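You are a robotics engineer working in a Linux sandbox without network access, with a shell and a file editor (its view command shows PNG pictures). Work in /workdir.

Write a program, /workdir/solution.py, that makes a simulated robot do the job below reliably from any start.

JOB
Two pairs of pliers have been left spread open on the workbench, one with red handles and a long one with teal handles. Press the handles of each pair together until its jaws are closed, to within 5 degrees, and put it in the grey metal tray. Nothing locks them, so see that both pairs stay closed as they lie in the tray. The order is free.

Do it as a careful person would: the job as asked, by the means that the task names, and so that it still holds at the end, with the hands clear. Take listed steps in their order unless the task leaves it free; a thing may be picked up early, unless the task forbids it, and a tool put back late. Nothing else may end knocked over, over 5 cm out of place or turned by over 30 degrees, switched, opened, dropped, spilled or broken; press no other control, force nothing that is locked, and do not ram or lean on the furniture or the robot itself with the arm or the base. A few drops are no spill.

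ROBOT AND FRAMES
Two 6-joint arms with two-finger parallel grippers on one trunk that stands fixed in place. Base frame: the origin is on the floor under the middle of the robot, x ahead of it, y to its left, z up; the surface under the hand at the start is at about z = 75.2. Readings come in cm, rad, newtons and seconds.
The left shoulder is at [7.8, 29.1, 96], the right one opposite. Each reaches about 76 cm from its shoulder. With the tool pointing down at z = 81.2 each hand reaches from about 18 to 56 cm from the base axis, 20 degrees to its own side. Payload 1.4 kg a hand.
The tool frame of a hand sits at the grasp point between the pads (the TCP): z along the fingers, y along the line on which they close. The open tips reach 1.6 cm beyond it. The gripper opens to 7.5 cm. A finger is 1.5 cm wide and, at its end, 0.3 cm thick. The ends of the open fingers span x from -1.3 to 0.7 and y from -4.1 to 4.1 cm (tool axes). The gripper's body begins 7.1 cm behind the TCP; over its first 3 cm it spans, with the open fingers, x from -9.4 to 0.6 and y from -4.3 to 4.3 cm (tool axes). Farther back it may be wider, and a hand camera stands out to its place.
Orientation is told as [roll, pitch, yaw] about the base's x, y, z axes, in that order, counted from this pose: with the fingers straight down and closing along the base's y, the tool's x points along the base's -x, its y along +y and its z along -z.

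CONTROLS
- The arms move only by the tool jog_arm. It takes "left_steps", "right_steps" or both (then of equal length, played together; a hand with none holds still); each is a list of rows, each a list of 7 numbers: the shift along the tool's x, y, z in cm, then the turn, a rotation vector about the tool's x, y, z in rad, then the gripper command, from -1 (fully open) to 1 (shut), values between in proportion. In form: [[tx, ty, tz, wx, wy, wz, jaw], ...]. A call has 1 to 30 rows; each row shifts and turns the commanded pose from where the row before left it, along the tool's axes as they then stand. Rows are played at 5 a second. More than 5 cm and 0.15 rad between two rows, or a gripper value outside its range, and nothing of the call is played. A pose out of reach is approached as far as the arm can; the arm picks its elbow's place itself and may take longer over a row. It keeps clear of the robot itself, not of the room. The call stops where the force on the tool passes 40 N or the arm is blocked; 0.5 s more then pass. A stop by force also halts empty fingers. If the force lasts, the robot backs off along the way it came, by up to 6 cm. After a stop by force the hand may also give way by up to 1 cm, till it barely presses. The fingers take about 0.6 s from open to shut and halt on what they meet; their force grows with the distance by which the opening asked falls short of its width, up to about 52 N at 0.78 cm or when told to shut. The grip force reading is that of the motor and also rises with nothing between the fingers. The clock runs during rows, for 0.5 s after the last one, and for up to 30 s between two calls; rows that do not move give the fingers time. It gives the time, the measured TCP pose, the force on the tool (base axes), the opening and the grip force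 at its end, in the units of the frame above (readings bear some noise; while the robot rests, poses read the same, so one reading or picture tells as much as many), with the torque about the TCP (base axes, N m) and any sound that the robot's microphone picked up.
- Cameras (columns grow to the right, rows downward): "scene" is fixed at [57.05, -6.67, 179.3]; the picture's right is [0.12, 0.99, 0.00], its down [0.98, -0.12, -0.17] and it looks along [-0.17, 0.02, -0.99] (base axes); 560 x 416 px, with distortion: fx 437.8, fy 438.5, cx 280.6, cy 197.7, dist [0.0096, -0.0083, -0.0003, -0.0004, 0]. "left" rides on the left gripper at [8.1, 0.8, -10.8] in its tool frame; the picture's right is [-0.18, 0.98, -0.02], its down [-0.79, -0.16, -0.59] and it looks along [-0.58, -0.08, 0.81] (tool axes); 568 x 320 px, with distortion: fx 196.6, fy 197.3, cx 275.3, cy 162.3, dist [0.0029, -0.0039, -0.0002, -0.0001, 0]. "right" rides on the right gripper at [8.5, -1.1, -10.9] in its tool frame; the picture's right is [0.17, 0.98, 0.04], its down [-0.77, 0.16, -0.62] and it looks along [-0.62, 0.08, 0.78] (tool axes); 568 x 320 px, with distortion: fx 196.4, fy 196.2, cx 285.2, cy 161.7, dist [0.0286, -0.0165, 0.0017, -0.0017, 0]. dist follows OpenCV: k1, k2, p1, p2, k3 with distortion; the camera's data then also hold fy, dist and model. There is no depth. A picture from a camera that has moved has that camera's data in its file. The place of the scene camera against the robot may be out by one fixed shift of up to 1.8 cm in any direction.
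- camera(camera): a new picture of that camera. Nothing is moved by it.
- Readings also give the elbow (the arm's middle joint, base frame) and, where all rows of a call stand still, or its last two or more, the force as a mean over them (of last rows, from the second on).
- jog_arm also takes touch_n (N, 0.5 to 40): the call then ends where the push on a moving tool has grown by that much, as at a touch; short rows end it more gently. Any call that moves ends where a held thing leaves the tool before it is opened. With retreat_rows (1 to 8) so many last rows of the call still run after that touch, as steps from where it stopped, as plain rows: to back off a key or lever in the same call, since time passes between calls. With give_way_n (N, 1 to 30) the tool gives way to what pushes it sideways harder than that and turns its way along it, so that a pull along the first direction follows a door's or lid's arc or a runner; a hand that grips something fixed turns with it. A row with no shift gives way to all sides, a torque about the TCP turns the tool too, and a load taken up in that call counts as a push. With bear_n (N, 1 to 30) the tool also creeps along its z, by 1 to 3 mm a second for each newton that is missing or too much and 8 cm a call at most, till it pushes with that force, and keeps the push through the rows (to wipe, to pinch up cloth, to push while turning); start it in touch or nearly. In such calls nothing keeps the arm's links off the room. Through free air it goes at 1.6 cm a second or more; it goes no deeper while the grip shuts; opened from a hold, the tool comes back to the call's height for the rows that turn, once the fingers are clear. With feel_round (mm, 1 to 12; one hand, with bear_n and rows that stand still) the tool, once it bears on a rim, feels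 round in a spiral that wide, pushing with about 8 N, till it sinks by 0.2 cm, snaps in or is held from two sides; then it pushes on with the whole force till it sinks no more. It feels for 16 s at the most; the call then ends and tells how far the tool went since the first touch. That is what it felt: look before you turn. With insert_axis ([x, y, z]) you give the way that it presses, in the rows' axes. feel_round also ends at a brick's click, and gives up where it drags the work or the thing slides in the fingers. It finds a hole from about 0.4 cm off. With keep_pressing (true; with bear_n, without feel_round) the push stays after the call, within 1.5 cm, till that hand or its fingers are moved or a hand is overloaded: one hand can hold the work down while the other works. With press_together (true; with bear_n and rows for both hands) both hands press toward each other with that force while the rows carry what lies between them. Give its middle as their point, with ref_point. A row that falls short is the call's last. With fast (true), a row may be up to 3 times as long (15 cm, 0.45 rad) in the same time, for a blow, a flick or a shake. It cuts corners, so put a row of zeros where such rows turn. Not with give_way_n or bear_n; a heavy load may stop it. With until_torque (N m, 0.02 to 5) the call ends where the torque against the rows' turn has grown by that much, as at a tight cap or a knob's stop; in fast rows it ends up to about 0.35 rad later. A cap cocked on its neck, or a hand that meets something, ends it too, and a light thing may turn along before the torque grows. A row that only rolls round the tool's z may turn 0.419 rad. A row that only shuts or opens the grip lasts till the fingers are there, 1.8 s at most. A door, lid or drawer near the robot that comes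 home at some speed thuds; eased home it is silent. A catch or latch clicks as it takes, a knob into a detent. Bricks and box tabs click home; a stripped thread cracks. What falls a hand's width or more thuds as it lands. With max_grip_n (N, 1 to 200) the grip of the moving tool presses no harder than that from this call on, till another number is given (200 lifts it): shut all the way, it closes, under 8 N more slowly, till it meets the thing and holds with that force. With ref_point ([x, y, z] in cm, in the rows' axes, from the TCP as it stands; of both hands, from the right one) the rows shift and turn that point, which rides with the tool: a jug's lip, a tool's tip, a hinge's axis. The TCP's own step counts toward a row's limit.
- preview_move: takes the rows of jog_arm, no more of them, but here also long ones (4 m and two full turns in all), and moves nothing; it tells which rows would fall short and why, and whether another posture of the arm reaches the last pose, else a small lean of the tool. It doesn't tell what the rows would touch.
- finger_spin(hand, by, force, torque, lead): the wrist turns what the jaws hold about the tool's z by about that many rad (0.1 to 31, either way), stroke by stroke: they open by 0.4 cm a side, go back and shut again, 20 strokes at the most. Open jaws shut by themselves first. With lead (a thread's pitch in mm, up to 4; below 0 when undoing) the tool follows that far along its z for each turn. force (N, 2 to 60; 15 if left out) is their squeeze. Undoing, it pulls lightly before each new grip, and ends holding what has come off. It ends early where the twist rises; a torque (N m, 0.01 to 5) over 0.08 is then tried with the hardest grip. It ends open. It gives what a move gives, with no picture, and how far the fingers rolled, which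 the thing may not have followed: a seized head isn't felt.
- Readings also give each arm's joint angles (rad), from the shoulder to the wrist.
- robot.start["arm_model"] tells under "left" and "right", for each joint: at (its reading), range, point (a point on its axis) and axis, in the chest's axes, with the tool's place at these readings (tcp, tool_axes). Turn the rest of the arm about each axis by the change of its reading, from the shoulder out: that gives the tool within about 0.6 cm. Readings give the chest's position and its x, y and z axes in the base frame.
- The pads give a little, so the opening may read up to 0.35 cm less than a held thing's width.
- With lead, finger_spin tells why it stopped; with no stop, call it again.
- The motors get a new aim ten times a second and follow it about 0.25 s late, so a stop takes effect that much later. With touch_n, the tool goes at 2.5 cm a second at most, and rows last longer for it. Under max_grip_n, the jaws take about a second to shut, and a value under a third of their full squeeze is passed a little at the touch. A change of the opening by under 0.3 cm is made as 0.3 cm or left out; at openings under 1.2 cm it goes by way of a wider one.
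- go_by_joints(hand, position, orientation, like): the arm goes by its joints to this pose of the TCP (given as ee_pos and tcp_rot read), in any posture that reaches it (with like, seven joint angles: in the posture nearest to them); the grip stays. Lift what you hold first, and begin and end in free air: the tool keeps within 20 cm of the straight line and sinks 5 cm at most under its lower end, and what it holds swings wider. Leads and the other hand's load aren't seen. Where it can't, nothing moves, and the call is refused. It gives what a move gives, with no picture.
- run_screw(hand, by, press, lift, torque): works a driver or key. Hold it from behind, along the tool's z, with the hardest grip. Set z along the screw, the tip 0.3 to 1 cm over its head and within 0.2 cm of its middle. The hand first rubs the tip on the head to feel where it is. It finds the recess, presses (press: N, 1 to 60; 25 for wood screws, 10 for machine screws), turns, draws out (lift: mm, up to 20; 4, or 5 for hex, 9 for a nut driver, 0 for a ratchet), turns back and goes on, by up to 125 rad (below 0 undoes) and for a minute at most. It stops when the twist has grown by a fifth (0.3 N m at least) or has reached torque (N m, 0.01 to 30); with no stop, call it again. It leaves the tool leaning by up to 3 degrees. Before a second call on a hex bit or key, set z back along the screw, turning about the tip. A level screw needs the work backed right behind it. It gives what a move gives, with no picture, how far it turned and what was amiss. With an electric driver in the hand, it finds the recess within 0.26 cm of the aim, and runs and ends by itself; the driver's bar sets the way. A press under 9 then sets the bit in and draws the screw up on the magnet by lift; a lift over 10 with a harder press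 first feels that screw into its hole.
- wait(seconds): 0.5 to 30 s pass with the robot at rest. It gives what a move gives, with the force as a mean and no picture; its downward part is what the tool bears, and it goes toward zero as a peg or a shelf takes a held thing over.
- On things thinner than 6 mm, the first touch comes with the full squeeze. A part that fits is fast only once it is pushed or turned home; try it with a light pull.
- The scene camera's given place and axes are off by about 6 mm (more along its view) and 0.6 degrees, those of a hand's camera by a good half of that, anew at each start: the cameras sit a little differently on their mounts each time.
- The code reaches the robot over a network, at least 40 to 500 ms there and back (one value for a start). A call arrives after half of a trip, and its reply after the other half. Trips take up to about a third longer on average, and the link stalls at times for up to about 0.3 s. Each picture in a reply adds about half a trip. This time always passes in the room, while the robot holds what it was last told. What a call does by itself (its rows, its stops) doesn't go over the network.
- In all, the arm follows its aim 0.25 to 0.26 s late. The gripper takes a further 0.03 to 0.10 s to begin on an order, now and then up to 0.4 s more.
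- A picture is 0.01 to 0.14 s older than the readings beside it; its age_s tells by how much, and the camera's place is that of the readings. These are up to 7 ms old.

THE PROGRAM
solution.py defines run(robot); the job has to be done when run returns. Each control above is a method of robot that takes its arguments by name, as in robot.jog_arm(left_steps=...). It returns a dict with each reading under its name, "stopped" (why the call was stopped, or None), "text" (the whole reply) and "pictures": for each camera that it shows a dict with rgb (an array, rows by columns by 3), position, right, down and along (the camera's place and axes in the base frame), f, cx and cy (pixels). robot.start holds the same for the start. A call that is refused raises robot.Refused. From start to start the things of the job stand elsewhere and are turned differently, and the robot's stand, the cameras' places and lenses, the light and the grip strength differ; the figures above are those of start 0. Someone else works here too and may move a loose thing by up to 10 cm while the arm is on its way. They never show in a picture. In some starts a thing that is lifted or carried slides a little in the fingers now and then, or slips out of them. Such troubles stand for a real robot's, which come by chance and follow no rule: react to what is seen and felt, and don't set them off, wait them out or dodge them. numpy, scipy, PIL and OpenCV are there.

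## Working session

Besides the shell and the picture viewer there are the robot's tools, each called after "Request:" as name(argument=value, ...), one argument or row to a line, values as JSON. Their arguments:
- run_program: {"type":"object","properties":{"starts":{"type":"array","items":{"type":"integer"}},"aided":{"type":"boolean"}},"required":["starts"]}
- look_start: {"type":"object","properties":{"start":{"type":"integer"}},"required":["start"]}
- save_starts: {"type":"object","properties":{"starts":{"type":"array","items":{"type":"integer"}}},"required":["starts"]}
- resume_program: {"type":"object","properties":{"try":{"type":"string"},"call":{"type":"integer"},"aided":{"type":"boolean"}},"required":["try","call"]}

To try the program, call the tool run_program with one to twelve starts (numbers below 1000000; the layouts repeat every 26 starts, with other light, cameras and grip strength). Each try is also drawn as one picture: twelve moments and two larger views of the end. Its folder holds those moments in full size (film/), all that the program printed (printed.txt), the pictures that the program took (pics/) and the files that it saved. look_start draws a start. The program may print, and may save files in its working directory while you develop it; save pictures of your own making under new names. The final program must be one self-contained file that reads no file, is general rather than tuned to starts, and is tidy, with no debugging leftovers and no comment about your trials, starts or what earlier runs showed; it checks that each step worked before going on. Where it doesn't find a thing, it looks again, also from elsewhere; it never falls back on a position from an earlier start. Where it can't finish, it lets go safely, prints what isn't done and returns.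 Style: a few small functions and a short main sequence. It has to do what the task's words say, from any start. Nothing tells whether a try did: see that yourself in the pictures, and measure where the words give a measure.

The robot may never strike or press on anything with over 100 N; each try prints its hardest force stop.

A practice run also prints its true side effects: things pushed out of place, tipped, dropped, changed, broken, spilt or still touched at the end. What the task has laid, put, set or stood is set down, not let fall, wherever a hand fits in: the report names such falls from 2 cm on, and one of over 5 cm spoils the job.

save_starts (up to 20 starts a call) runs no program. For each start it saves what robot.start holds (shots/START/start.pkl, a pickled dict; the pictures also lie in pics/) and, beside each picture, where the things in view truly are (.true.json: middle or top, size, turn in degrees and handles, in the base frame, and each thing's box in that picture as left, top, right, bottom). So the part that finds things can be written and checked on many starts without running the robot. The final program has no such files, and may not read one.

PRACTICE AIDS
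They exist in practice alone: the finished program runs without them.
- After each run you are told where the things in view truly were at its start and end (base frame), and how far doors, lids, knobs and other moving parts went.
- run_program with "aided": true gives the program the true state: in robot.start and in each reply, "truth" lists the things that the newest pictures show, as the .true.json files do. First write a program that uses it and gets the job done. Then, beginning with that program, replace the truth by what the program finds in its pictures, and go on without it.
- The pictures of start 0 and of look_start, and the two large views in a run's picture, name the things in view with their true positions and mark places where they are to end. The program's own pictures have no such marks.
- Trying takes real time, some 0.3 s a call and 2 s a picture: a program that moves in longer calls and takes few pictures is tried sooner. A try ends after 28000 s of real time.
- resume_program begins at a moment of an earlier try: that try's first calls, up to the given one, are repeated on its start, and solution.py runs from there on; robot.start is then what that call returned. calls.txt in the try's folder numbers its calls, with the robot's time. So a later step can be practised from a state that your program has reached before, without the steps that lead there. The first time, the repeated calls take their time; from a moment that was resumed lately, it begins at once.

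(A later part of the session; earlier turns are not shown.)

View /workdir/runs/030_start2015/film.png

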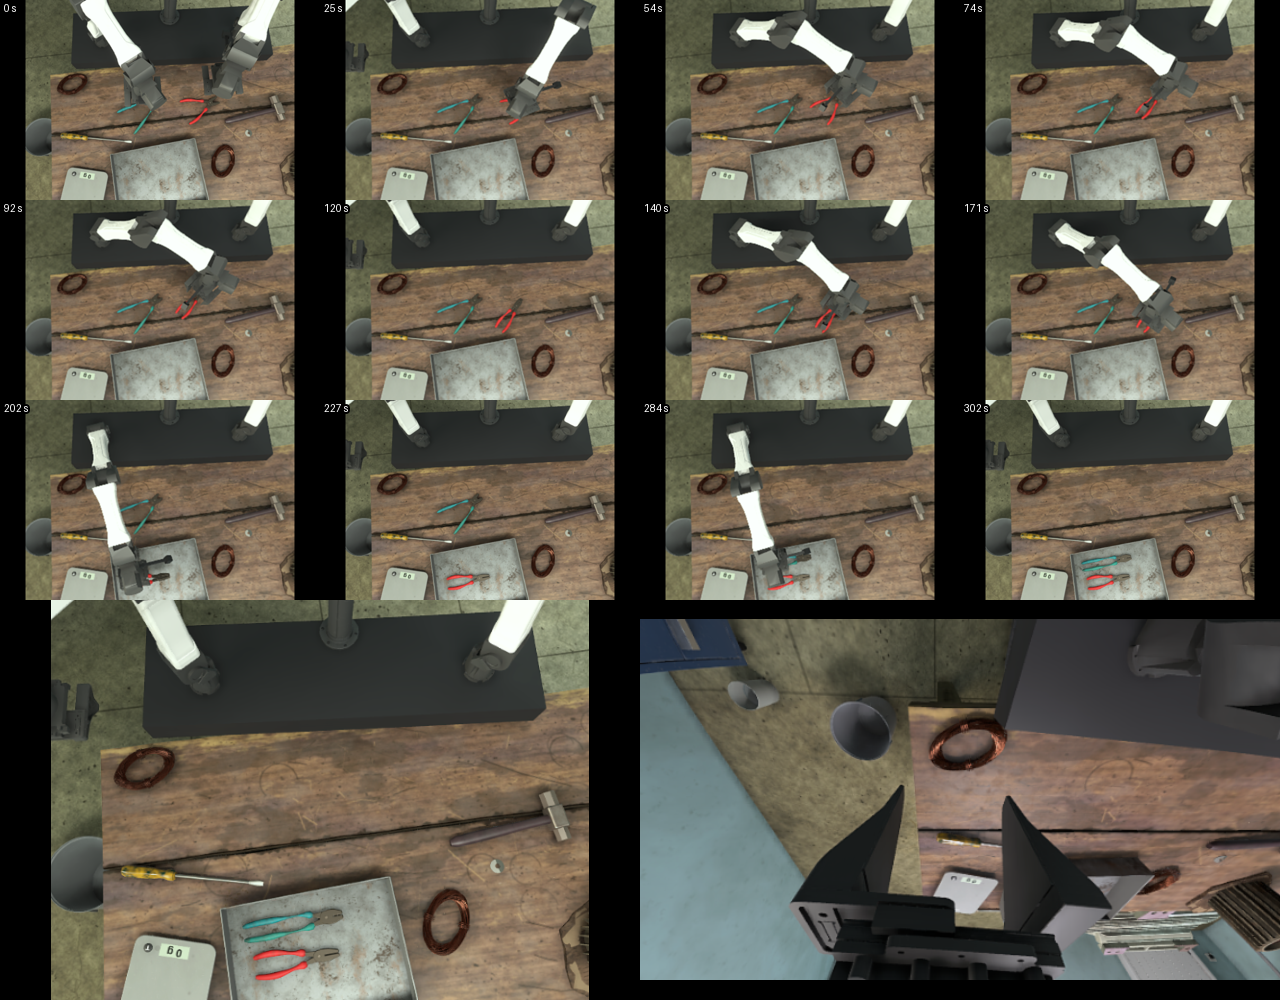

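View /workdir/runs/030_start2020/film.png

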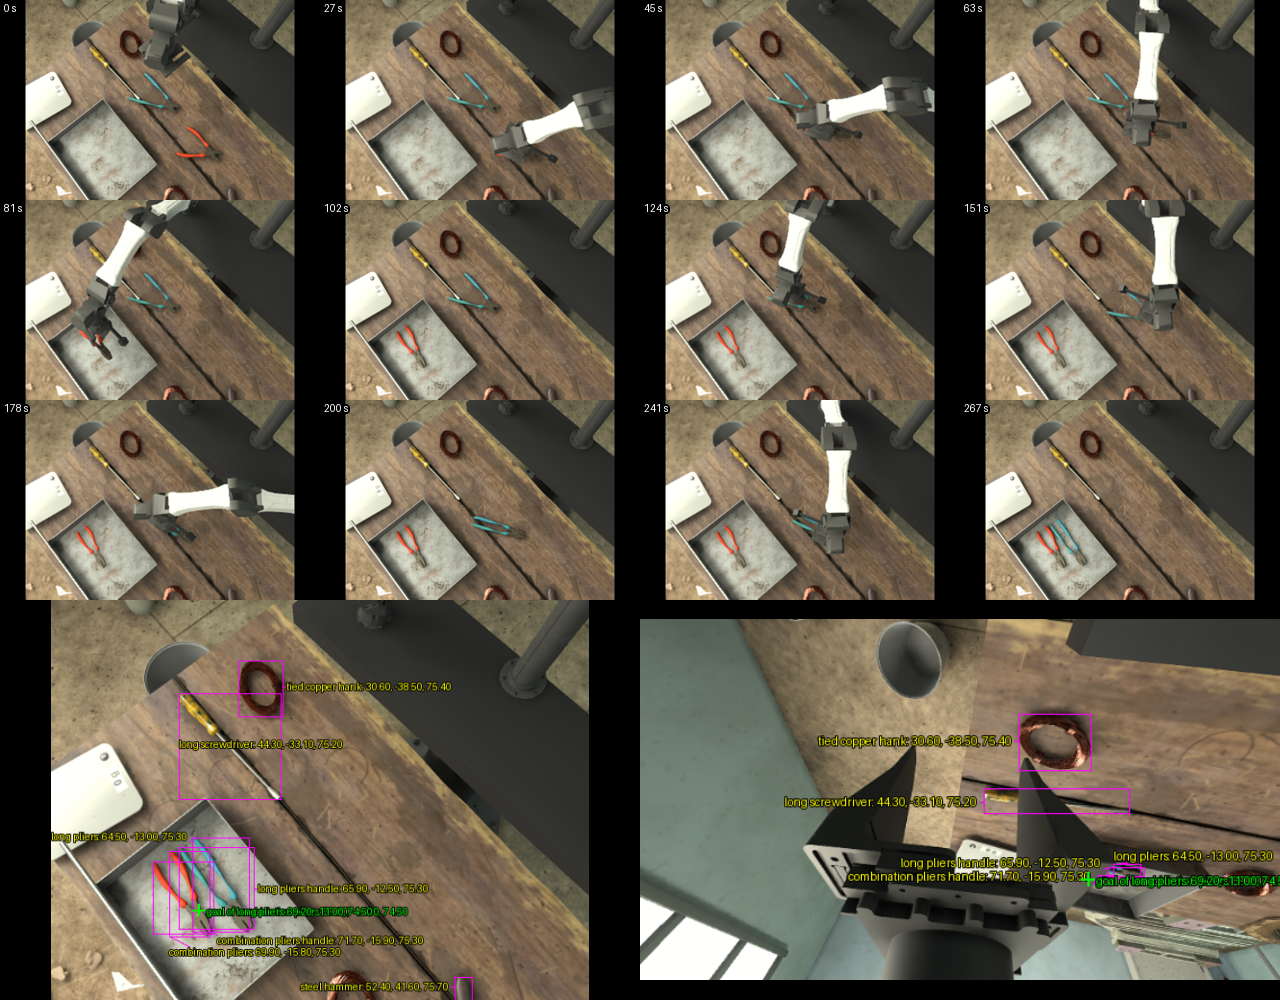

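Request:
run_program(
  starts=[2026,2027,2028,2029,2030,2031,2032,2033,2034,2035,2036,2037],
)

```text
start 2026: the program ran to its end; ended at 197 s after 98 calls; force stops 0; side effects: none; picture: runs/031_start2026/film.png
truly, at the start (base frame, cm): combination pliers handle middle [43.9, 4.6, 76.6], turned to 32.0 degrees (shut 0.0, open 32.0); combination pliers middle [39.6, 4.2, 76.6], turned 77.0 degrees; copper scrap tray top [68.8, -16.5, 76.1], turned 82.0 degrees; long pliers handle middle [41.5, -18.3, 76.6], turned to 32.0 degrees (shut 0.0, open 32.0); long pliers middle [37.4, -21.0, 76.6], turned 98.0 degrees; tied copper hank middle [29.0, -51.2, 77.0], turned 61.0 degrees; steel hammer middle [53.5, 33.1, 77.3], turned 76.0 degrees; long screwdriver middle [49.3, -44.2, 76.8], turned 85.0 degrees; copper scrap tray middle [68.8, -16.5, 78.8], turned 82.0 degrees; bearing housing middle [60.1, 58.2, 79.7], turned 70.0 degrees; bent washer middle [56.8, 21.4, 76.1], turned 139.0 degrees; bent washer's raised half middle [57.8, 20.5, 76.1], turned to 0.0 degrees (shut 0.0, open 30.0)
truly, at the end (base frame, cm): combination pliers handle middle [70.8, -23.1, 76.9], turned to 0.0 degrees (shut 0.0, open 32.0); combination pliers middle [69.0, -22.9, 76.9], turned 79.0 degrees; copper scrap tray top [68.8, -16.5, 76.1], turned 82.0 degrees; long pliers handle middle [64.2, -19.3, 76.9], turned to 0.2 degrees (shut 0.0, open 32.0); long pliers middle [62.9, -19.8, 76.9], turned 81.0 degrees; tied copper hank middle [29.0, -51.2, 77.0], turned 61.0 degrees; long screwdriver middle [49.3, -44.2, 76.8], turned 85.0 degrees; steel hammer middle [53.5, 33.1, 77.3], turned 76.0 degrees; bearing housing middle [60.1, 58.2, 79.7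], turned 70.0 degrees
truly, parts that move: combination pliers handle turns from 0 (shut) to 32 (open) degrees: 32 at the start, -0 to 32 on the way, 0 at the end; long pliers handle turns from 0 (shut) to 32 (open) degrees: 32 at the start, -0 to 32 on the way, 0.2 at the end; bent washer's raised half turns from 0 (shut) to 30 (open) degrees: 0 at the start, 0 to 0 on the way, 0 at the end; scrap scale tare button slides from 0 (shut) to 2 (open) mm: -0 at the start, -0 to -0 on the way, -0 at the end
Both pairs of pliers lie closed in the tray.

start 2027: the program ran to its end; ended at 439 s after 203 calls; force stops 0; side effects: pliers red was dropped, not set down; combination pliers was let fall 8 cm into its place; picture: runs/031_start2027/film.png
truly, at the start (base frame, cm): combination pliers handle middle [42.8, 14.2, 75.0], turned to 32.0 degrees (shut 0.0, open 32.0); combination pliers middle [38.6, 13.4, 75.0], turned 82.0 degrees; copper scrap tray top [66.1, -9.4, 74.5], turned 80.0 degrees; long pliers handle middle [40.1, -12.6, 75.0], turned to 32.0 degrees (shut 0.0, open 32.0); long pliers middle [35.3, -13.8, 75.0], turned 79.0 degrees; steel hammer middle [52.2, 41.5, 75.8], turned 79.0 degrees; long screwdriver middle [44.9, -27.3, 75.3], turned 78.0 degrees; tied copper hank middle [23.3, -39.9, 75.5], turned 63.0 degrees; bent washer middle [57.6, 33.1, 74.5], turned 92.0 degrees; bent washer's raised half middle [57.6, 31.7, 74.5], turned to 0.0 degrees (shut 0.0, open 30.0); bearing housing middle [60.2, 72.8, 77.7], turned 32.0 degrees; copper scrap tray middle [66.1, -9.4, 76.9], turned 80.0 degrees
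truly, at the end (base frame, cm): combination pliers handle middle [55.5, -10.4, 75.3], turned to 0.5 degrees (shut 0.0, open 32.0); combination pliers middle [57.4, -10.4, 75.3], turned 94.0 degrees; copper scrap tray top [66.1, -9.4, 74.5], turned 80.0 degrees; long pliers handle middle [69.3, -9.5, 75.3], turned to 0.3 degrees (shut 0.0, open 32.0); long pliers middle [68.4, -10.5, 75.3], turned 111.0 degrees; tied copper hank middle [23.3, -39.9, 75.5], turned 63.0 degrees; long screwdriver middle [44.9, -27.3, 75.3], turned 78.0 degrees; steel hammer middle [52.2, 41.5, 75.8], turned 79.0 degrees
truly, parts that move: combination pliers handle turns from 0 (shut) to 32 (open) degrees: 32 at the start, -0 to 32 on the way, 0.5 at the end; long pliers handle turns from 0 (shut) to 32 (open) degrees: 32 at the start, -0 to 32 on the way, 0.3 at the end; bent washer's raised half turns from 0 (shut) to 30 (open) degrees: 0 at the start, 0 to 0 on the way, 0 at the end; scrap scale tare button slides from 0 (shut) to 2 (open) mm: -0 at the start, -0 to -0 on the way, -0 at the end
Looking again: stopped in row 2 (left hand): the held thing left the tool; the commanded pose is now the measured one.
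Looking again: the red pliers are no longer where they were.
Looking again: stopped in row 15 (right hand): the held thing left the tool; the commanded pose is now the measured one.
Looking again: stopped in row 6 (right hand): the held thing left the tool; the commanded pose is now the measured one.
Both pairs of pliers lie closed in the tray.

start 2028: the program ran to its end; ended at 249 s after 125 calls; force stops 0; side effects: none; picture: runs/031_start2028/film.png
truly, at the start (base frame, cm): combination pliers handle middle [38.8, 14.6, 75.9], turned to 32.0 degrees (shut 0.0, open 32.0); combination pliers middle [34.8, 13.1, 75.9], turned 92.0 degrees; copper scrap tray top [65.0, -7.4, 75.4], turned 88.0 degrees; long pliers handle middle [37.3, -10.5, 75.9], turned to 32.0 degrees (shut 0.0, open 32.0); long pliers middle [32.9, -12.7, 75.9], turned 92.0 degrees; long screwdriver middle [43.7, -31.9, 76.1], turned 108.0 degrees; tied copper hank middle [22.3, -43.7, 76.3], turned 43.0 degrees; copper scrap tray middle [65.0, -7.4, 77.9], turned 88.0 degrees; bent washer's raised half middle [51.7, 28.8, 75.4], turned to 0.0 degrees (shut 0.0, open 30.0); bent washer middle [51.5, 30.1, 75.4], turned 98.0 degrees
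truly, at the end (base frame, cm): combination pliers handle middle [67.8, -11.7, 76.2], turned to 0.0 degrees (shut 0.0, open 32.0); combination pliers middle [66.0, -11.7, 76.2], turned 88.0 degrees; copper scrap tray top [65.0, -7.4, 75.4], turned 88.0 degrees; long pliers handle middle [60.0, -11.8, 76.2], turned to 0.0 degrees (shut 0.0, open 32.0); long pliers middle [58.8, -12.4, 76.2], turned 89.0 degrees; tied copper hank middle [22.3, -43.7, 76.3], turned 43.0 degrees; steel hammer middle [45.4, 44.7, 76.6], turned 139.0 degrees; long screwdriver middle [43.7, -31.9, 76.1], turned 108.0 degrees
truly, parts that move: combination pliers handle turns from 0 (shut) to 32 (open) degrees: 32 at the start, -0 to 32 on the way, 0 at the end; long pliers handle turns from 0 (shut) to 32 (open) degrees: 32 at the start, -0 to 32 on the way, 0 at the end; bent washer's raised half turns from 0 (shut) to 30 (open) degrees: 0 at the start, 0 to 0 on the way, 0 at the end; scrap scale tare button slides from 0 (shut) to 2 (open) mm: -0 at the start, -0 to -0 on the way, -0 at the end
Both pairs of pliers lie closed in the tray.

start 2029: the program ran to its end; ended at 162 s after 94 calls; force stops 0; side effects: none; picture: runs/031_start2029/film.png
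truly, at the start (base frame, cm): combination pliers handle middle [35.6, 16.8, 76.2], turned to 32.0 degrees (shut 0.0, open 32.0); combination pliers middle [31.7, 15.0, 76.2], turned 98.0 degrees; copper scrap tray top [61.4, -5.8, 75.7], turned 81.0 degrees; long pliers handle middle [35.7, -10.1, 76.2], turned to 32.0 degrees (shut 0.0, open 32.0); long pliers middle [31.2, -12.3, 76.2], turned 91.0 degrees; bent washer's raised half middle [52.6, 28.3, 75.7], turned to 0.0 degrees (shut 0.0, open 30.0); bent washer middle [52.6, 29.6, 75.7], turned 91.0 degrees; tied copper hank middle [22.8, -40.9, 76.6], turned 58.0 degrees; long screwdriver middle [41.4, -32.3, 76.5], turned 83.0 degrees; steel hammer middle [40.3, 37.0, 76.8], turned 34.0 degrees; copper scrap tray middle [61.4, -5.8, 78.2], turned 81.0 degrees; tied copper hank middle [63.0, 25.2, 76.6], turned 55.0 degrees; scrap scale tare button middle [52.2, -45.7, 77.4], slid to -0.0 (shut 0.0, open 0.2); scrap scale middle [60.1, -39.3, 76.3], turned -84.0 degrees
truly, at the end (base frame, cm): combination pliers handle middle [63.2, -10.2, 76.5], turned to 0.0 degrees (shut 0.0, open 32.0); combination pliers middle [61.5, -10.3, 76.5], turned 90.0 degrees; copper scrap tray top [61.4, -5.8, 75.7], turned 81.0 degrees; long pliers handle middle [56.0, -7.0, 76.5], turned to 0.0 degrees (shut 0.0, open 32.0); long pliers middle [54.8, -7.7, 76.5], turned 92.0 degrees; tied copper hank middle [22.8, -40.9, 76.6], turned 58.0 degrees; long screwdriver middle [41.4, -32.3, 76.5], turned 83.0 degrees; steel hammer middle [40.3, 37.0, 76.8], turned 34.0 degrees; scrap scale tare button middle [52.2, -45.7, 77.4], slid to -0.0 (shut 0.0, open 0.2); bent washer middle [52.6, 29.6, 75.7], turned 91.0 degrees
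truly, parts that move: combination pliers handle turns from 0 (shut) to 32 (open) degrees: 32 at the start, -0 to 32 on the way, 0 at the end; long pliers handle turns from 0 (shut) to 32 (open) degrees: 32 at the start, -0 to 32 on the way, 0 at the end; bent washer's raised half turns from 0 (shut) to 30 (open) degrees: 0 at the start, 0 to 0 on the way, 0 at the end; scrap scale tare button slides from 0 (shut) to 2 (open) mm: -0 at the start, -0 to -0 on the way, -0 at the end
Both pairs of pliers lie closed in the tray.

start 2030: the program ran to its end; ended at 192 s after 107 calls; force stops 0; side effects: none; picture: runs/031_start2030/film.png
truly, at the start (base frame, cm): combination pliers handle middle [36.3, 9.2, 74.8], turned to 32.0 degrees (shut 0.0, open 32.0); combination pliers middle [32.3, 7.7, 74.8], turned 92.0 degrees; copper scrap tray top [64.3, -9.3, 74.3], turned 97.0 degrees; long pliers handle middle [38.0, -15.5, 74.8], turned to 32.0 degrees (shut 0.0, open 32.0); long pliers middle [34.3, -18.9, 74.8], turned 107.0 degrees; tied copper hank middle [24.2, -43.8, 75.1], turned 124.0 degrees; long screwdriver middle [49.6, -33.8, 75.1], turned 94.0 degrees; bent washer's raised half middle [47.1, 23.9, 74.3], turned to 0.0 degrees (shut 0.0, open 30.0); bent washer middle [47.2, 25.3, 74.3], turned 89.0 degrees; copper scrap tray middle [64.3, -9.3, 76.8], turned 97.0 degrees; steel hammer middle [38.0, 29.0, 75.4], turned 98.0 degrees; tied copper hank middle [55.8, 20.1, 75.1], turned 89.0 degrees
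truly, at the end (base frame, cm): combination pliers handle middle [67.3, -14.8, 75.1], turned to -0.0 degrees (shut 0.0, open 32.0); combination pliers middle [65.6, -15.2, 75.1], turned 98.0 degrees; copper scrap tray top [64.3, -9.3, 74.3], turned 97.0 degrees; long pliers handle middle [59.5, -11.3, 75.1], turned to 0.0 degrees (shut 0.0, open 32.0); long pliers middle [58.4, -12.1, 75.1], turned 97.0 degrees; tied copper hank middle [24.2, -43.8, 75.1], turned 124.0 degrees; steel hammer middle [38.2, 29.0, 75.4], turned 98.0 degrees; bearing housing middle [41.1, 67.8, 77.9], turned 134.0 degrees; long screwdriver middle [49.6, -33.8, 75.1], turned 94.0 degrees
truly, parts that move: combination pliers handle turns from 0 (shut) to 32 (open) degrees: 32 at the start, -0 to 32 on the way, -0 at the end; long pliers handle turns from 0 (shut) to 32 (open) degrees: 32 at the start, -0 to 32 on the way, 0 at the end; bent washer's raised half turns from 0 (shut) to 30 (open) degrees: 0 at the start, 0 to 0 on the way, 0 at the end; scrap scale tare button slides from 0 (shut) to 2 (open) mm: -0 at the start, -0 to -0 on the way, -0 at the end
Looking again: the red pliers are no longer where they were.
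Both pairs of pliers lie closed in the tray.

start 2031: the program ran to its end; ended at 172 s after 103 calls; force stops 0; side effects: none; picture: runs/031_start2031/film.png
truly, at the start (base frame, cm): combination pliers handle middle [36.2, 25.2, 75.8], turned to 32.0 degrees (shut 0.0, open 32.0); combination pliers middle [33.1, 22.4, 75.8], turned 114.0 degrees; copper scrap tray top [64.9, 3.3, 75.4], turned 95.0 degrees; long pliers handle middle [38.4, -3.5, 75.8], turned to 32.0 degrees (shut 0.0, open 32.0); long pliers middle [34.3, -6.2, 75.8], turned 99.0 degrees; bent washer's raised half middle [46.8, 34.9, 75.3], turned to 0.0 degrees (shut 0.0, open 30.0); bent washer middle [46.8, 36.2, 75.3], turned 91.0 degrees; steel hammer middle [36.3, 42.5, 76.6], turned 103.0 degrees; tied copper hank middle [32.4, -36.2, 76.3], turned 84.0 degrees; tied copper hank middle [63.8, 32.6, 76.3], turned 144.0 degrees; long screwdriver middle [47.7, -26.9, 76.1], turned 91.0 degrees; copper scrap tray middle [64.9, 3.3, 78.1], turned 95.0 degrees
truly, at the end (base frame, cm): combination pliers handle middle [66.5, 9.8, 76.1], turned to -0.0 degrees (shut 0.0, open 32.0); combination pliers middle [64.7, 9.8, 76.1], turned 85.0 degrees; copper scrap tray top [64.9, 3.3, 75.4], turned 95.0 degrees; long pliers handle middle [59.5, 9.4, 76.1], turned to 0.1 degrees (shut 0.0, open 32.0); long pliers middle [58.2, 8.9, 76.1], turned 84.0 degrees; steel hammer middle [36.3, 42.5, 76.6], turned 103.0 degrees; tied copper hank middle [32.4, -36.2, 76.3], turned 84.0 degrees; bent washer middle [46.8, 36.2, 75.3], turned 91.0 degrees; bent washer's raised half middle [46.8, 34.9, 75.3], turned to 0.0 degrees (shut 0.0, open 30.0); long screwdriver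 middle [47.7, -26.9, 76.1], turned 91.0 degrees
truly, parts that move: combination pliers handle turns from 0 (shut) to 32 (open) degrees: 32 at the start, -0 to 32 on the way, -0 at the end; long pliers handle turns from 0 (shut) to 32 (open) degrees: 32 at the start, -0 to 32 on the way, 0.1 at the end; bent washer's raised half turns from 0 (shut) to 30 (open) degrees: 0 at the start, 0 to 0 on the way, 0 at the end
Looking again: the teal pliers are no longer where they were.
Both pairs of pliers lie closed in the tray.

start 2032: the program ran to its end; ended at 216 s after 128 calls; force stops 0; side effects: none; picture: runs/031_start2032/film.png
truly, at the start (base frame, cm): combination pliers handle middle [41.0, 11.0, 75.7], turned to 32.0 degrees (shut 0.0, open 32.0); combination pliers middle [37.6, 8.4, 75.7], turned 109.0 degrees; copper scrap tray top [65.3, -9.6, 75.2], turned 91.0 degrees; long pliers handle middle [40.1, -15.9, 75.7], turned to 32.0 degrees (shut 0.0, open 32.0); long pliers middle [35.9, -18.6, 75.7], turned 98.0 degrees; tied copper hank middle [32.0, -42.3, 76.1], turned 81.0 degrees; steel hammer middle [50.2, 38.4, 76.4], turned 49.0 degrees; bent washer middle [55.1, 31.8, 75.2], turned 96.0 degrees; long screwdriver middle [50.0, -39.8, 76.0], turned 95.0 degrees; bent washer's raised half middle [55.3, 30.4, 75.2], turned to 0.0 degrees (shut 0.0, open 30.0); copper scrap tray middle [65.3, -9.6, 77.7], turned 91.0 degrees; bearing housing middle [53.4, 70.0, 78.5], turned 67.0 degrees
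truly, at the end (base frame, cm): combination pliers handle middle [65.8, -12.9, 76.0], turned to -0.0 degrees (shut 0.0, open 32.0); combination pliers middle [64.0, -13.1, 76.0], turned 90.0 degrees; copper scrap tray top [65.3, -9.6, 75.2], turned 91.0 degrees; long pliers handle middle [58.3, -11.8, 76.0], turned to 0.0 degrees (shut 0.0, open 32.0); long pliers middle [57.1, -12.5, 76.0], turned 91.0 degrees; tied copper hank middle [32.0, -42.3, 76.1], turned 81.0 degrees; long screwdriver middle [50.0, -39.8, 76.0], turned 95.0 degrees; steel hammer middle [50.2, 38.4, 76.4], turned 49.0 degrees
truly, parts that move: combination pliers handle turns from 0 (shut) to 32 (open) degrees: 32 at the start, 0 to 32 on the way, -0 at the end; long pliers handle turns from 0 (shut) to 32 (open) degrees: 32 at the start, 0 to 32 on the way, 0 at the end; bent washer's raised half turns from 0 (shut) to 30 (open) degrees: 0 at the start, 0 to 0 on the way, 0 at the end
Looking again: the red pliers are no longer where they were.
Both pairs of pliers lie closed in the tray.

start 2033: the program ran to its end; ended at 201 s after 101 calls; force stops 0; side effects: none; picture: runs/031_start2033/film.png
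truly, at the start (base frame, cm): 
truly, at the end (base frame, cm): 
truly, parts that move: combination pliers handle turns from 0 (shut) to 32 (open) degrees: 0 at the start, 0 to 0 on the way, 0 at the end; long pliers handle turns from 0 (shut) to 32 (open) degrees: 32 at the start, -0 to 32 on the way, 0.1 at the end; bent washer's raised half turns from 0 (shut) to 30 (open) degrees: 0 at the start, 0 to 0 on the way, 0 at the end; scrap scale tare button slides from 0 (shut) to 2 (open) mm: -0 at the start, -0 to -0 on the way, -0 at the end
Both pairs of pliers lie closed in the tray.

start 2034: the program ran to its end; ended at 249 s after 136 calls; force stops 0; side effects: none; picture: runs/031_start2034/film.png
truly, at the start (base frame, cm): 
truly, at the end (base frame, cm): 
truly, parts that move: combination pliers handle turns from 0 (shut) to 32 (open) degrees: 0 at the start, 0 to 0 on the way, -0 at the end; long pliers handle turns from 0 (shut) to 32 (open) degrees: 32 at the start, -0 to 32 on the way, 0 at the end; bent washer's raised half turns from 0 (shut) to 30 (open) degrees: 0 at the start, 0 to 0 on the way, 0 at the end; scrap scale tare button slides from 0 (shut) to 2 (open) mm: -0 at the start, -0 to -0 on the way, -0 at the end
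Looking again: the red pliers are no longer where they were.
Both pairs of pliers lie closed in the tray.

start 2035: the program ran to its end; ended at 131 s after 75 calls; force stops 0; side effects: none; picture: runs/031_start2035/film.png
truly, at the start (base frame, cm): combination pliers handle middle [41.9, 15.5, 74.8], turned to 32.0 degrees (shut 0.0, open 32.0); combination pliers middle [37.6, 15.5, 74.8], turned 71.0 degrees; copper scrap tray top [65.3, -5.0, 74.3], turned 96.0 degrees; long pliers handle middle [38.4, -10.8, 74.8], turned to 32.0 degrees (shut 0.0, open 32.0); long pliers middle [33.9, -12.8, 74.8], turned 89.0 degrees; tied copper hank middle [24.0, -38.1, 75.2], turned 59.0 degrees; long screwdriver middle [48.4, -29.9, 75.0], turned 87.0 degrees; bent washer's raised half middle [58.5, 33.5, 74.3], turned to 0.0 degrees (shut 0.0, open 30.0); bent washer middle [57.7, 34.6, 74.3], turned 125.0 degrees; copper scrap tray middle [65.3, -5.0, 76.9], turned 96.0 degrees; scrap scale tare button middle [54.7, -41.7, 76.0], slid to -0.0 (shut 0.0, open 0.2)
truly, at the end (base frame, cm): combination pliers handle middle [68.3, -0.7, 75.1], turned to 0.1 degrees (shut 0.0, open 32.0); combination pliers middle [66.5, -0.8, 75.1], turned 89.0 degrees; copper scrap tray top [65.3, -5.0, 74.3], turned 96.0 degrees; long pliers handle middle [60.5, -7.9, 75.1], turned to 0.0 degrees (shut 0.0, open 32.0); long pliers middle [59.3, -8.6, 75.1], turned 96.0 degrees; tied copper hank middle [24.0, -38.1, 75.2], turned 59.0 degrees; long screwdriver middle [48.4, -29.9, 75.0], turned 87.0 degrees; scrap scale tare button middle [54.7, -41.7, 76.0], slid to -0.0 (shut 0.0, open 0.2)
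truly, parts that move: combination pliers handle turns from 0 (shut) to 32 (open) degrees: 32 at the start, 0.1 to 32 on the way, 0.1 at the end; long pliers handle turns from 0 (shut) to 32 (open) degrees: 32 at the start, 0 to 32 on the way, 0 at the end; bent washer's raised half turns from 0 (shut) to 30 (open) degrees: 0 at the start, 0 to 0 on the way, 0 at the end; scrap scale tare button slides from 0 (shut) to 2 (open) mm: -0 at the start, -0 to -0 on the way, -0 at the end
Both pairs of pliers lie closed in the tray.

start 2036: the program ran to its end; ended at 202 s after 99 calls; force stops 0; side effects: none; picture: runs/031_start2036/film.png
truly, at the start (base frame, cm): combination pliers handle middle [45.0, 12.0, 76.1], turned to 32.0 degrees (shut 0.0, open 32.0); combination pliers middle [40.8, 11.8, 76.1], turned 75.0 degrees; copper scrap tray top [69.0, -11.5, 75.6], turned 91.0 degrees; long pliers handle middle [41.0, -14.3, 76.1], turned to 32.0 degrees (shut 0.0, open 32.0); long pliers middle [36.2, -15.6, 76.1], turned 79.0 degrees; tied copper hank middle [24.3, -41.2, 76.6], turned 69.0 degrees; long screwdriver middle [48.4, -38.0, 76.3], turned 83.0 degrees; copper scrap tray middle [69.0, -11.5, 78.1], turned 91.0 degrees; bent washer's raised half middle [55.3, 32.3, 75.6], turned to 0.0 degrees (shut 0.0, open 30.0); bent washer middle [55.5, 33.7, 75.6], turned 82.0 degrees; steel hammer middle [45.4, 36.3, 76.9], turned 48.0 degrees; scrap scale tare button middle [60.1, -47.8, 77.3], slid to -0.0 (shut 0.0, open 0.2)
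truly, at the end (base frame, cm): combination pliers handle middle [71.7, -15.6, 76.4], turned to 0.0 degrees (shut 0.0, open 32.0); combination pliers middle [69.9, -15.6, 76.4], turned 86.0 degrees; copper scrap tray top [69.0, -11.5, 75.6], turned 91.0 degrees; long pliers handle middle [64.3, -14.6, 76.4], turned to 0.0 degrees (shut 0.0, open 32.0); long pliers middle [63.1, -15.2, 76.4], turned 90.0 degrees; tied copper hank middle [24.3, -41.2, 76.6], turned 69.0 degrees; long screwdriver middle [48.4, -38.0, 76.3], turned 83.0 degrees; steel hammer middle [45.4, 36.3, 76.9], turned 48.0 degrees; bearing housing middle [52.3, 68.0, 78.8], turned 109.0 degrees
truly, parts that move: combination pliers handle turns from 0 (shut) to 32 (open) degrees: 32 at the start, -0 to 32 on the way, 0 at the end; long pliers handle turns from 0 (shut) to 32 (open) degrees: 32 at the start, -0 to 32 on the way, 0 at the end; bent washer's raised half turns from 0 (shut) to 30 (open) degrees: 0 at the start, 0 to 0 on the way, 0 at the end; scrap scale tare button slides from 0 (shut) to 2 (open) mm: -0 at the start, -0 to -0 on the way, -0 at the end
Both pairs of pliers lie closed in the tray.

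start 2037: the program ran to its end; ended at 250 s after 134 calls; force stops 0; side effects: none; picture: runs/031_start2037/film.png
truly, at the start (base frame, cm): combination pliers handle middle [36.1, 12.9, 75.0], turned to 32.0 degrees (shut 0.0, open 32.0); combination pliers middle [32.3, 11.1, 75.0], turned 97.0 degrees; copper scrap tray top [63.9, -7.2, 74.6], turned 93.0 degrees; long pliers handle middle [36.6, -12.1, 75.0], turned to 32.0 degrees (shut 0.0, open 32.0); long pliers middle [32.8, -15.3, 75.0], turned 105.0 degrees; tied copper hank middle [28.1, -37.3, 75.5], turned 77.0 degrees; bent washer's raised half middle [48.1, 33.4, 74.5], turned to 0.0 degrees (shut 0.0, open 30.0); bent washer middle [48.8, 34.6, 74.5], turned 58.0 degrees; long screwdriver middle [44.2, -33.7, 75.3], turned 105.0 degrees; tied copper hank middle [62.9, 23.6, 75.5], turned 131.0 degrees; copper scrap tray middle [63.9, -7.2, 77.1], turned 93.0 degrees
truly, at the end (base frame, cm): combination pliers handle middle [65.4, -13.9, 75.3], turned to -0.0 degrees (shut 0.0, open 32.0); combination pliers middle [63.6, -14.0, 75.3], turned 90.0 degrees; copper scrap tray top [63.9, -7.2, 74.6], turned 93.0 degrees; long pliers handle middle [57.8, -9.7, 75.3], turned to 0.0 degrees (shut 0.0, open 32.0); long pliers middle [56.6, -10.4, 75.3], turned 91.0 degrees; tied copper hank middle [28.1, -37.3, 75.5], turned 77.0 degrees; steel hammer middle [42.7, 40.5, 75.8], turned 83.0 degrees; long screwdriver middle [44.2, -33.7, 75.3], turned 105.0 degrees; bearing housing middle [41.1, 72.1, 78.1], turned 57.0 degrees; bent washer middle [48.8, 34.6, 74.5], turned 58.0 degrees; bent washer's raised half middle [48.1, 33.4, 74.5], turned to 0.0 degrees (shut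 0.0, open 30.0)
truly, parts that move: combination pliers handle turns from 0 (shut) to 32 (open) degrees: 32 at the start, -0 to 32 on the way, -0 at the end; long pliers handle turns from 0 (shut) to 32 (open) degrees: 32 at the start, -0 to 32 on the way, 0 at the end; bent washer's raised half turns from 0 (shut) to 30 (open) degrees: 0 at the start, 0 to 0 on the way, 0 at the end; scrap scale tare button slides from 0 (shut) to 2 (open) mm: -0 at the start, -0 to -0 on the way, -0 at the end
Looking again: the red pliers are no longer where they were.
Looking again: stopped in row 2 (left hand): the held thing left the tool; the commanded pose is now the measured one.
Looking again: stopped in row 8 (left hand): the held thing left the tool; the commanded pose is now the measured one.
Both pairs of pliers lie closed in the tray.
```

View /workdir/runs/031_start2027/film.png

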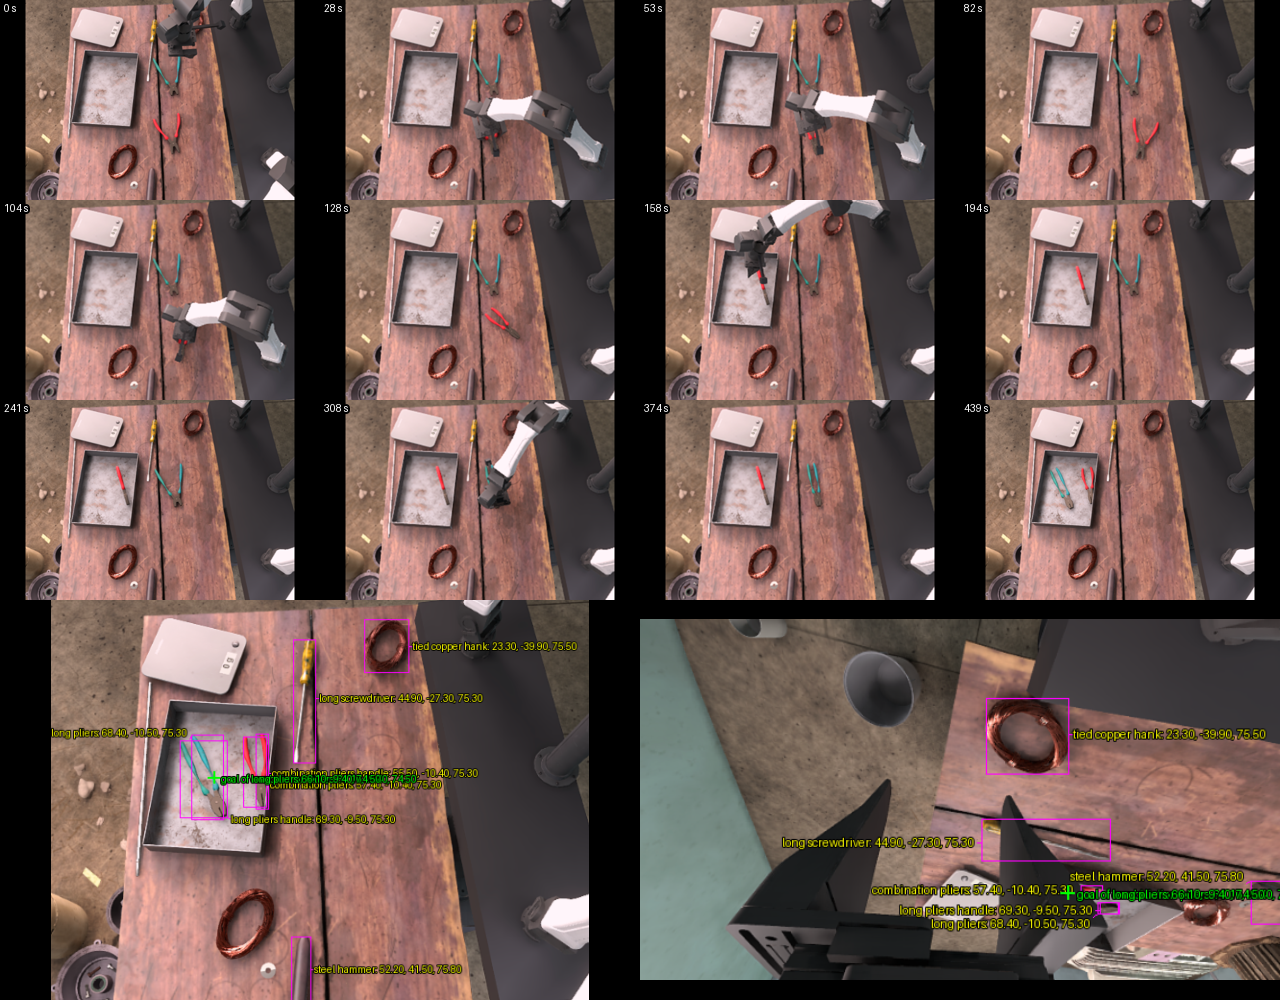

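View /workdir/runs/031_start2033/film.png

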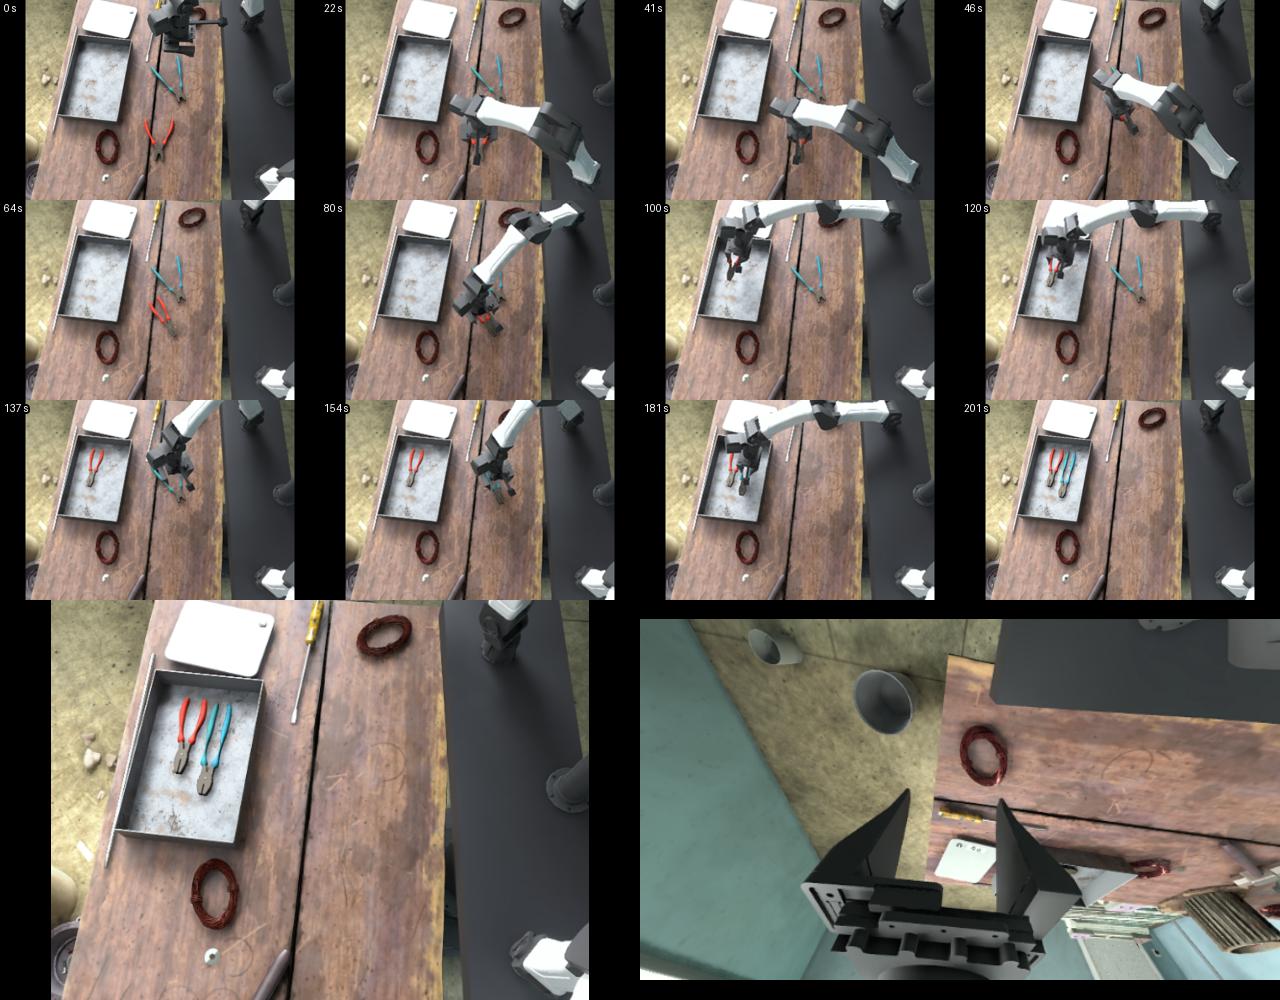

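View /workdir/runs/031_start2034/film.png

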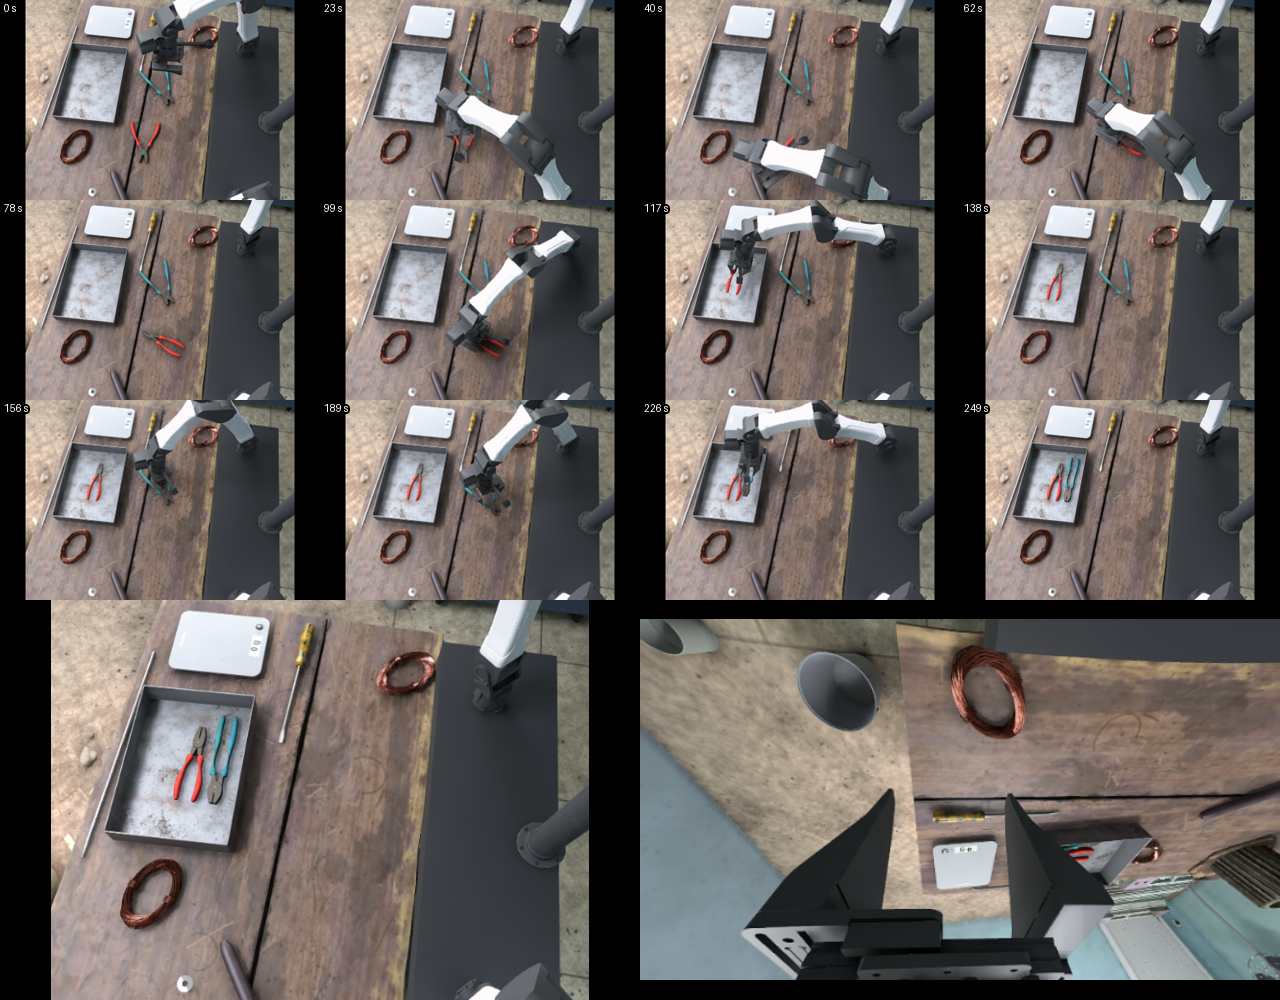

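```bash
cd /workdir && cut -c1-170 runs/031_start2027/calls.txt | head -130
```

```text
1 3.6 s jog_arm
2 5.1 s jog_arm
3 5.3 s camera
4 22.2 s jog_arm
5 22.4 s camera
6 24.4 s jog_arm
7 24.6 s camera
8 26.1 s jog_arm
9 27.9 s jog_arm
10 28.9 s jog_arm
11 33.0 s jog_arm
12 33.2 s camera
13 35.0 s jog_arm
14 36.5 s jog_arm
15 38.2 s jog_arm
16 39.7 s jog_arm
17 42.8 s jog_arm
18 42.9 s camera
19 53.1 s jog_arm
20 53.3 s camera
21 55.3 s jog_arm
22 55.5 s camera
23 57.2 s jog_arm
24 58.1 s jog_arm
25 59.0 s jog_arm
26 60.7 s jog_arm
27 62.0 s jog_arm
28 63.0 s jog_arm
29 69.1 s jog_arm
30 69.2 s camera
31 70.8 s jog_arm
32 72.3 s jog_arm
33 73.7 s jog_arm
34 75.8 s jog_arm
35 77.4 s jog_arm
36 78.8 s jog_arm
37 81.9 s jog_arm
38 82.1 s camera
39 93.7 s jog_arm
40 93.8 s camera
41 95.8 s jog_arm
42 96.0 s camera
43 97.3 s jog_arm
44 99.0 s jog_arm
45 100.1 s jog_arm
46 104.4 s jog_arm
47 104.5 s camera
48 106.2 s jog_arm
49 107.7 s jog_arm
50 108.8 s jog_arm
51 111.3 s jog_arm
52 111.4 s camera
53 112.9 s jog_arm
54 113.1 s camera
55 114.1 s jog_arm
56 115.8 s jog_arm
57 116.8 s jog_arm
58 118.5 s jog_arm
59 119.8 s jog_arm
60 121.9 s jog_arm
61 123.1 s jog_arm
62 124.7 s jog_arm
63 127.5 s jog_arm
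64 127.7 s camera
65 137.8 s jog_arm
66 138.0 s camera
67 139.9 s jog_arm
68 140.1 s camera
69 141.6 s jog_arm
70 143.2 s jog_arm
71 144.3 s jog_arm
72 148.4 s jog_arm
73 148.5 s camera
74 150.2 s jog_arm
75 152.1 s jog_arm
76 153.4 s jog_arm
77 157.7 s jog_arm
78 161.4 s jog_arm
79 161.6 s camera
80 167.7 s jog_arm
81 167.8 s camera
82 173.3 s jog_arm
83 177.4 s jog_arm
84 177.5 s camera
85 183.7 s jog_arm
86 188.3 s jog_arm
87 188.5 s camera
88 194.1 s jog_arm
89 198.1 s jog_arm
90 198.3 s camera
91 203.2 s jog_arm
92 210.8 s jog_arm
93 214.1 s jog_arm
94 214.2 s camera
95 216.2 s jog_arm
96 216.4 s camera
97 217.9 s jog_arm
98 219.6 s jog_arm
99 220.7 s jog_arm
100 222.0 s jog_arm
101 222.9 s jog_arm
102 223.8 s jog_arm
103 224.6 s jog_arm
104 225.5 s jog_arm
105 226.8 s jog_arm
106 228.0 s jog_arm
107 229.3 s jog_arm
108 230.6 s jog_arm
109 231.9 s jog_arm
110 232.9 s jog_arm
111 234.4 s jog_arm
112 236.1 s jog_arm
113 237.6 s jog_arm
114 240.8 s jog_arm
115 241.0 s camera
116 247.1 s jog_arm
117 247.3 s camera
118 252.7 s jog_arm
119 256.8 s jog_arm
120 257.0 s camera
121 262.6 s jog_arm
122 267.5 s jog_arm
123 267.7 s camera
124 273.4 s jog_arm
125 277.3 s jog_arm
126 277.5 s camera
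127 282.4 s jog_arm
128 285.5 s jog_arm
129 285.7 s camera
130 290.7 s jog_arm
```

```bash
cd /workdir && ls runs/031_start2027 runs/031_start2027/pics | head -60; tail -22 runs/030_start2020/calls.txt; ls runs/030_start2020/pics | tail
```

```text
runs/031_start2027:
calls.txt
film
film.png
pics
printed.txt
solution.py

runs/031_start2027/pics:
000_left.json
000_left.png
000_right.json
000_right.png
000_scene.json
000_scene.png
004_scene.json
004_scene.png
007_left.json
007_left.png
009_left.json
009_left.png
016_left.json
016_left.png
023_scene.json
023_scene.png
026_left.json
026_left.png
028_left.json
028_left.png
038_left.json
038_left.png
048_scene.json
048_scene.png
051_left.json
051_left.png
053_left.json
053_left.png
060_left.json
060_left.png
066_left.json
066_left.png
068_scene.json
068_scene.png
080_scene.json
080_scene.png
083_right.json
083_right.png
085_right.json
085_right.png
091_right.json
091_right.png
098_scene.json
098_scene.png
100_right.json
100_right.png
104_right.json
104_right.png
108_left.json
108_left.png
112_right.json
135 229.1 s camera
136 238.0 s jog_arm
137 238.1 s camera
138 240.1 s jog_arm
139 240.2 s camera
140 241.3 s jog_arm
141 242.7 s jog_arm
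142 243.7 s jog_arm
143 248.3 s jog_arm
144 248.4 s camera
145 250.0 s jog_arm
146 251.8 s jog_arm
147 252.9 s jog_arm
148 255.7 s jog_arm
149 256.7 s jog_arm
150 256.7 s camera
151 258.0 s jog_arm
152 259.4 s jog_arm
153 261.4 s jog_arm
154 262.7 s jog_arm
155 266.5 s jog_arm
156 266.6 s camera
162_right.json
162_right.png
164_right.json
164_right.png
170_right.json
170_right.png
177_right.json
177_right.png
183_scene.json
183_scene.png
```

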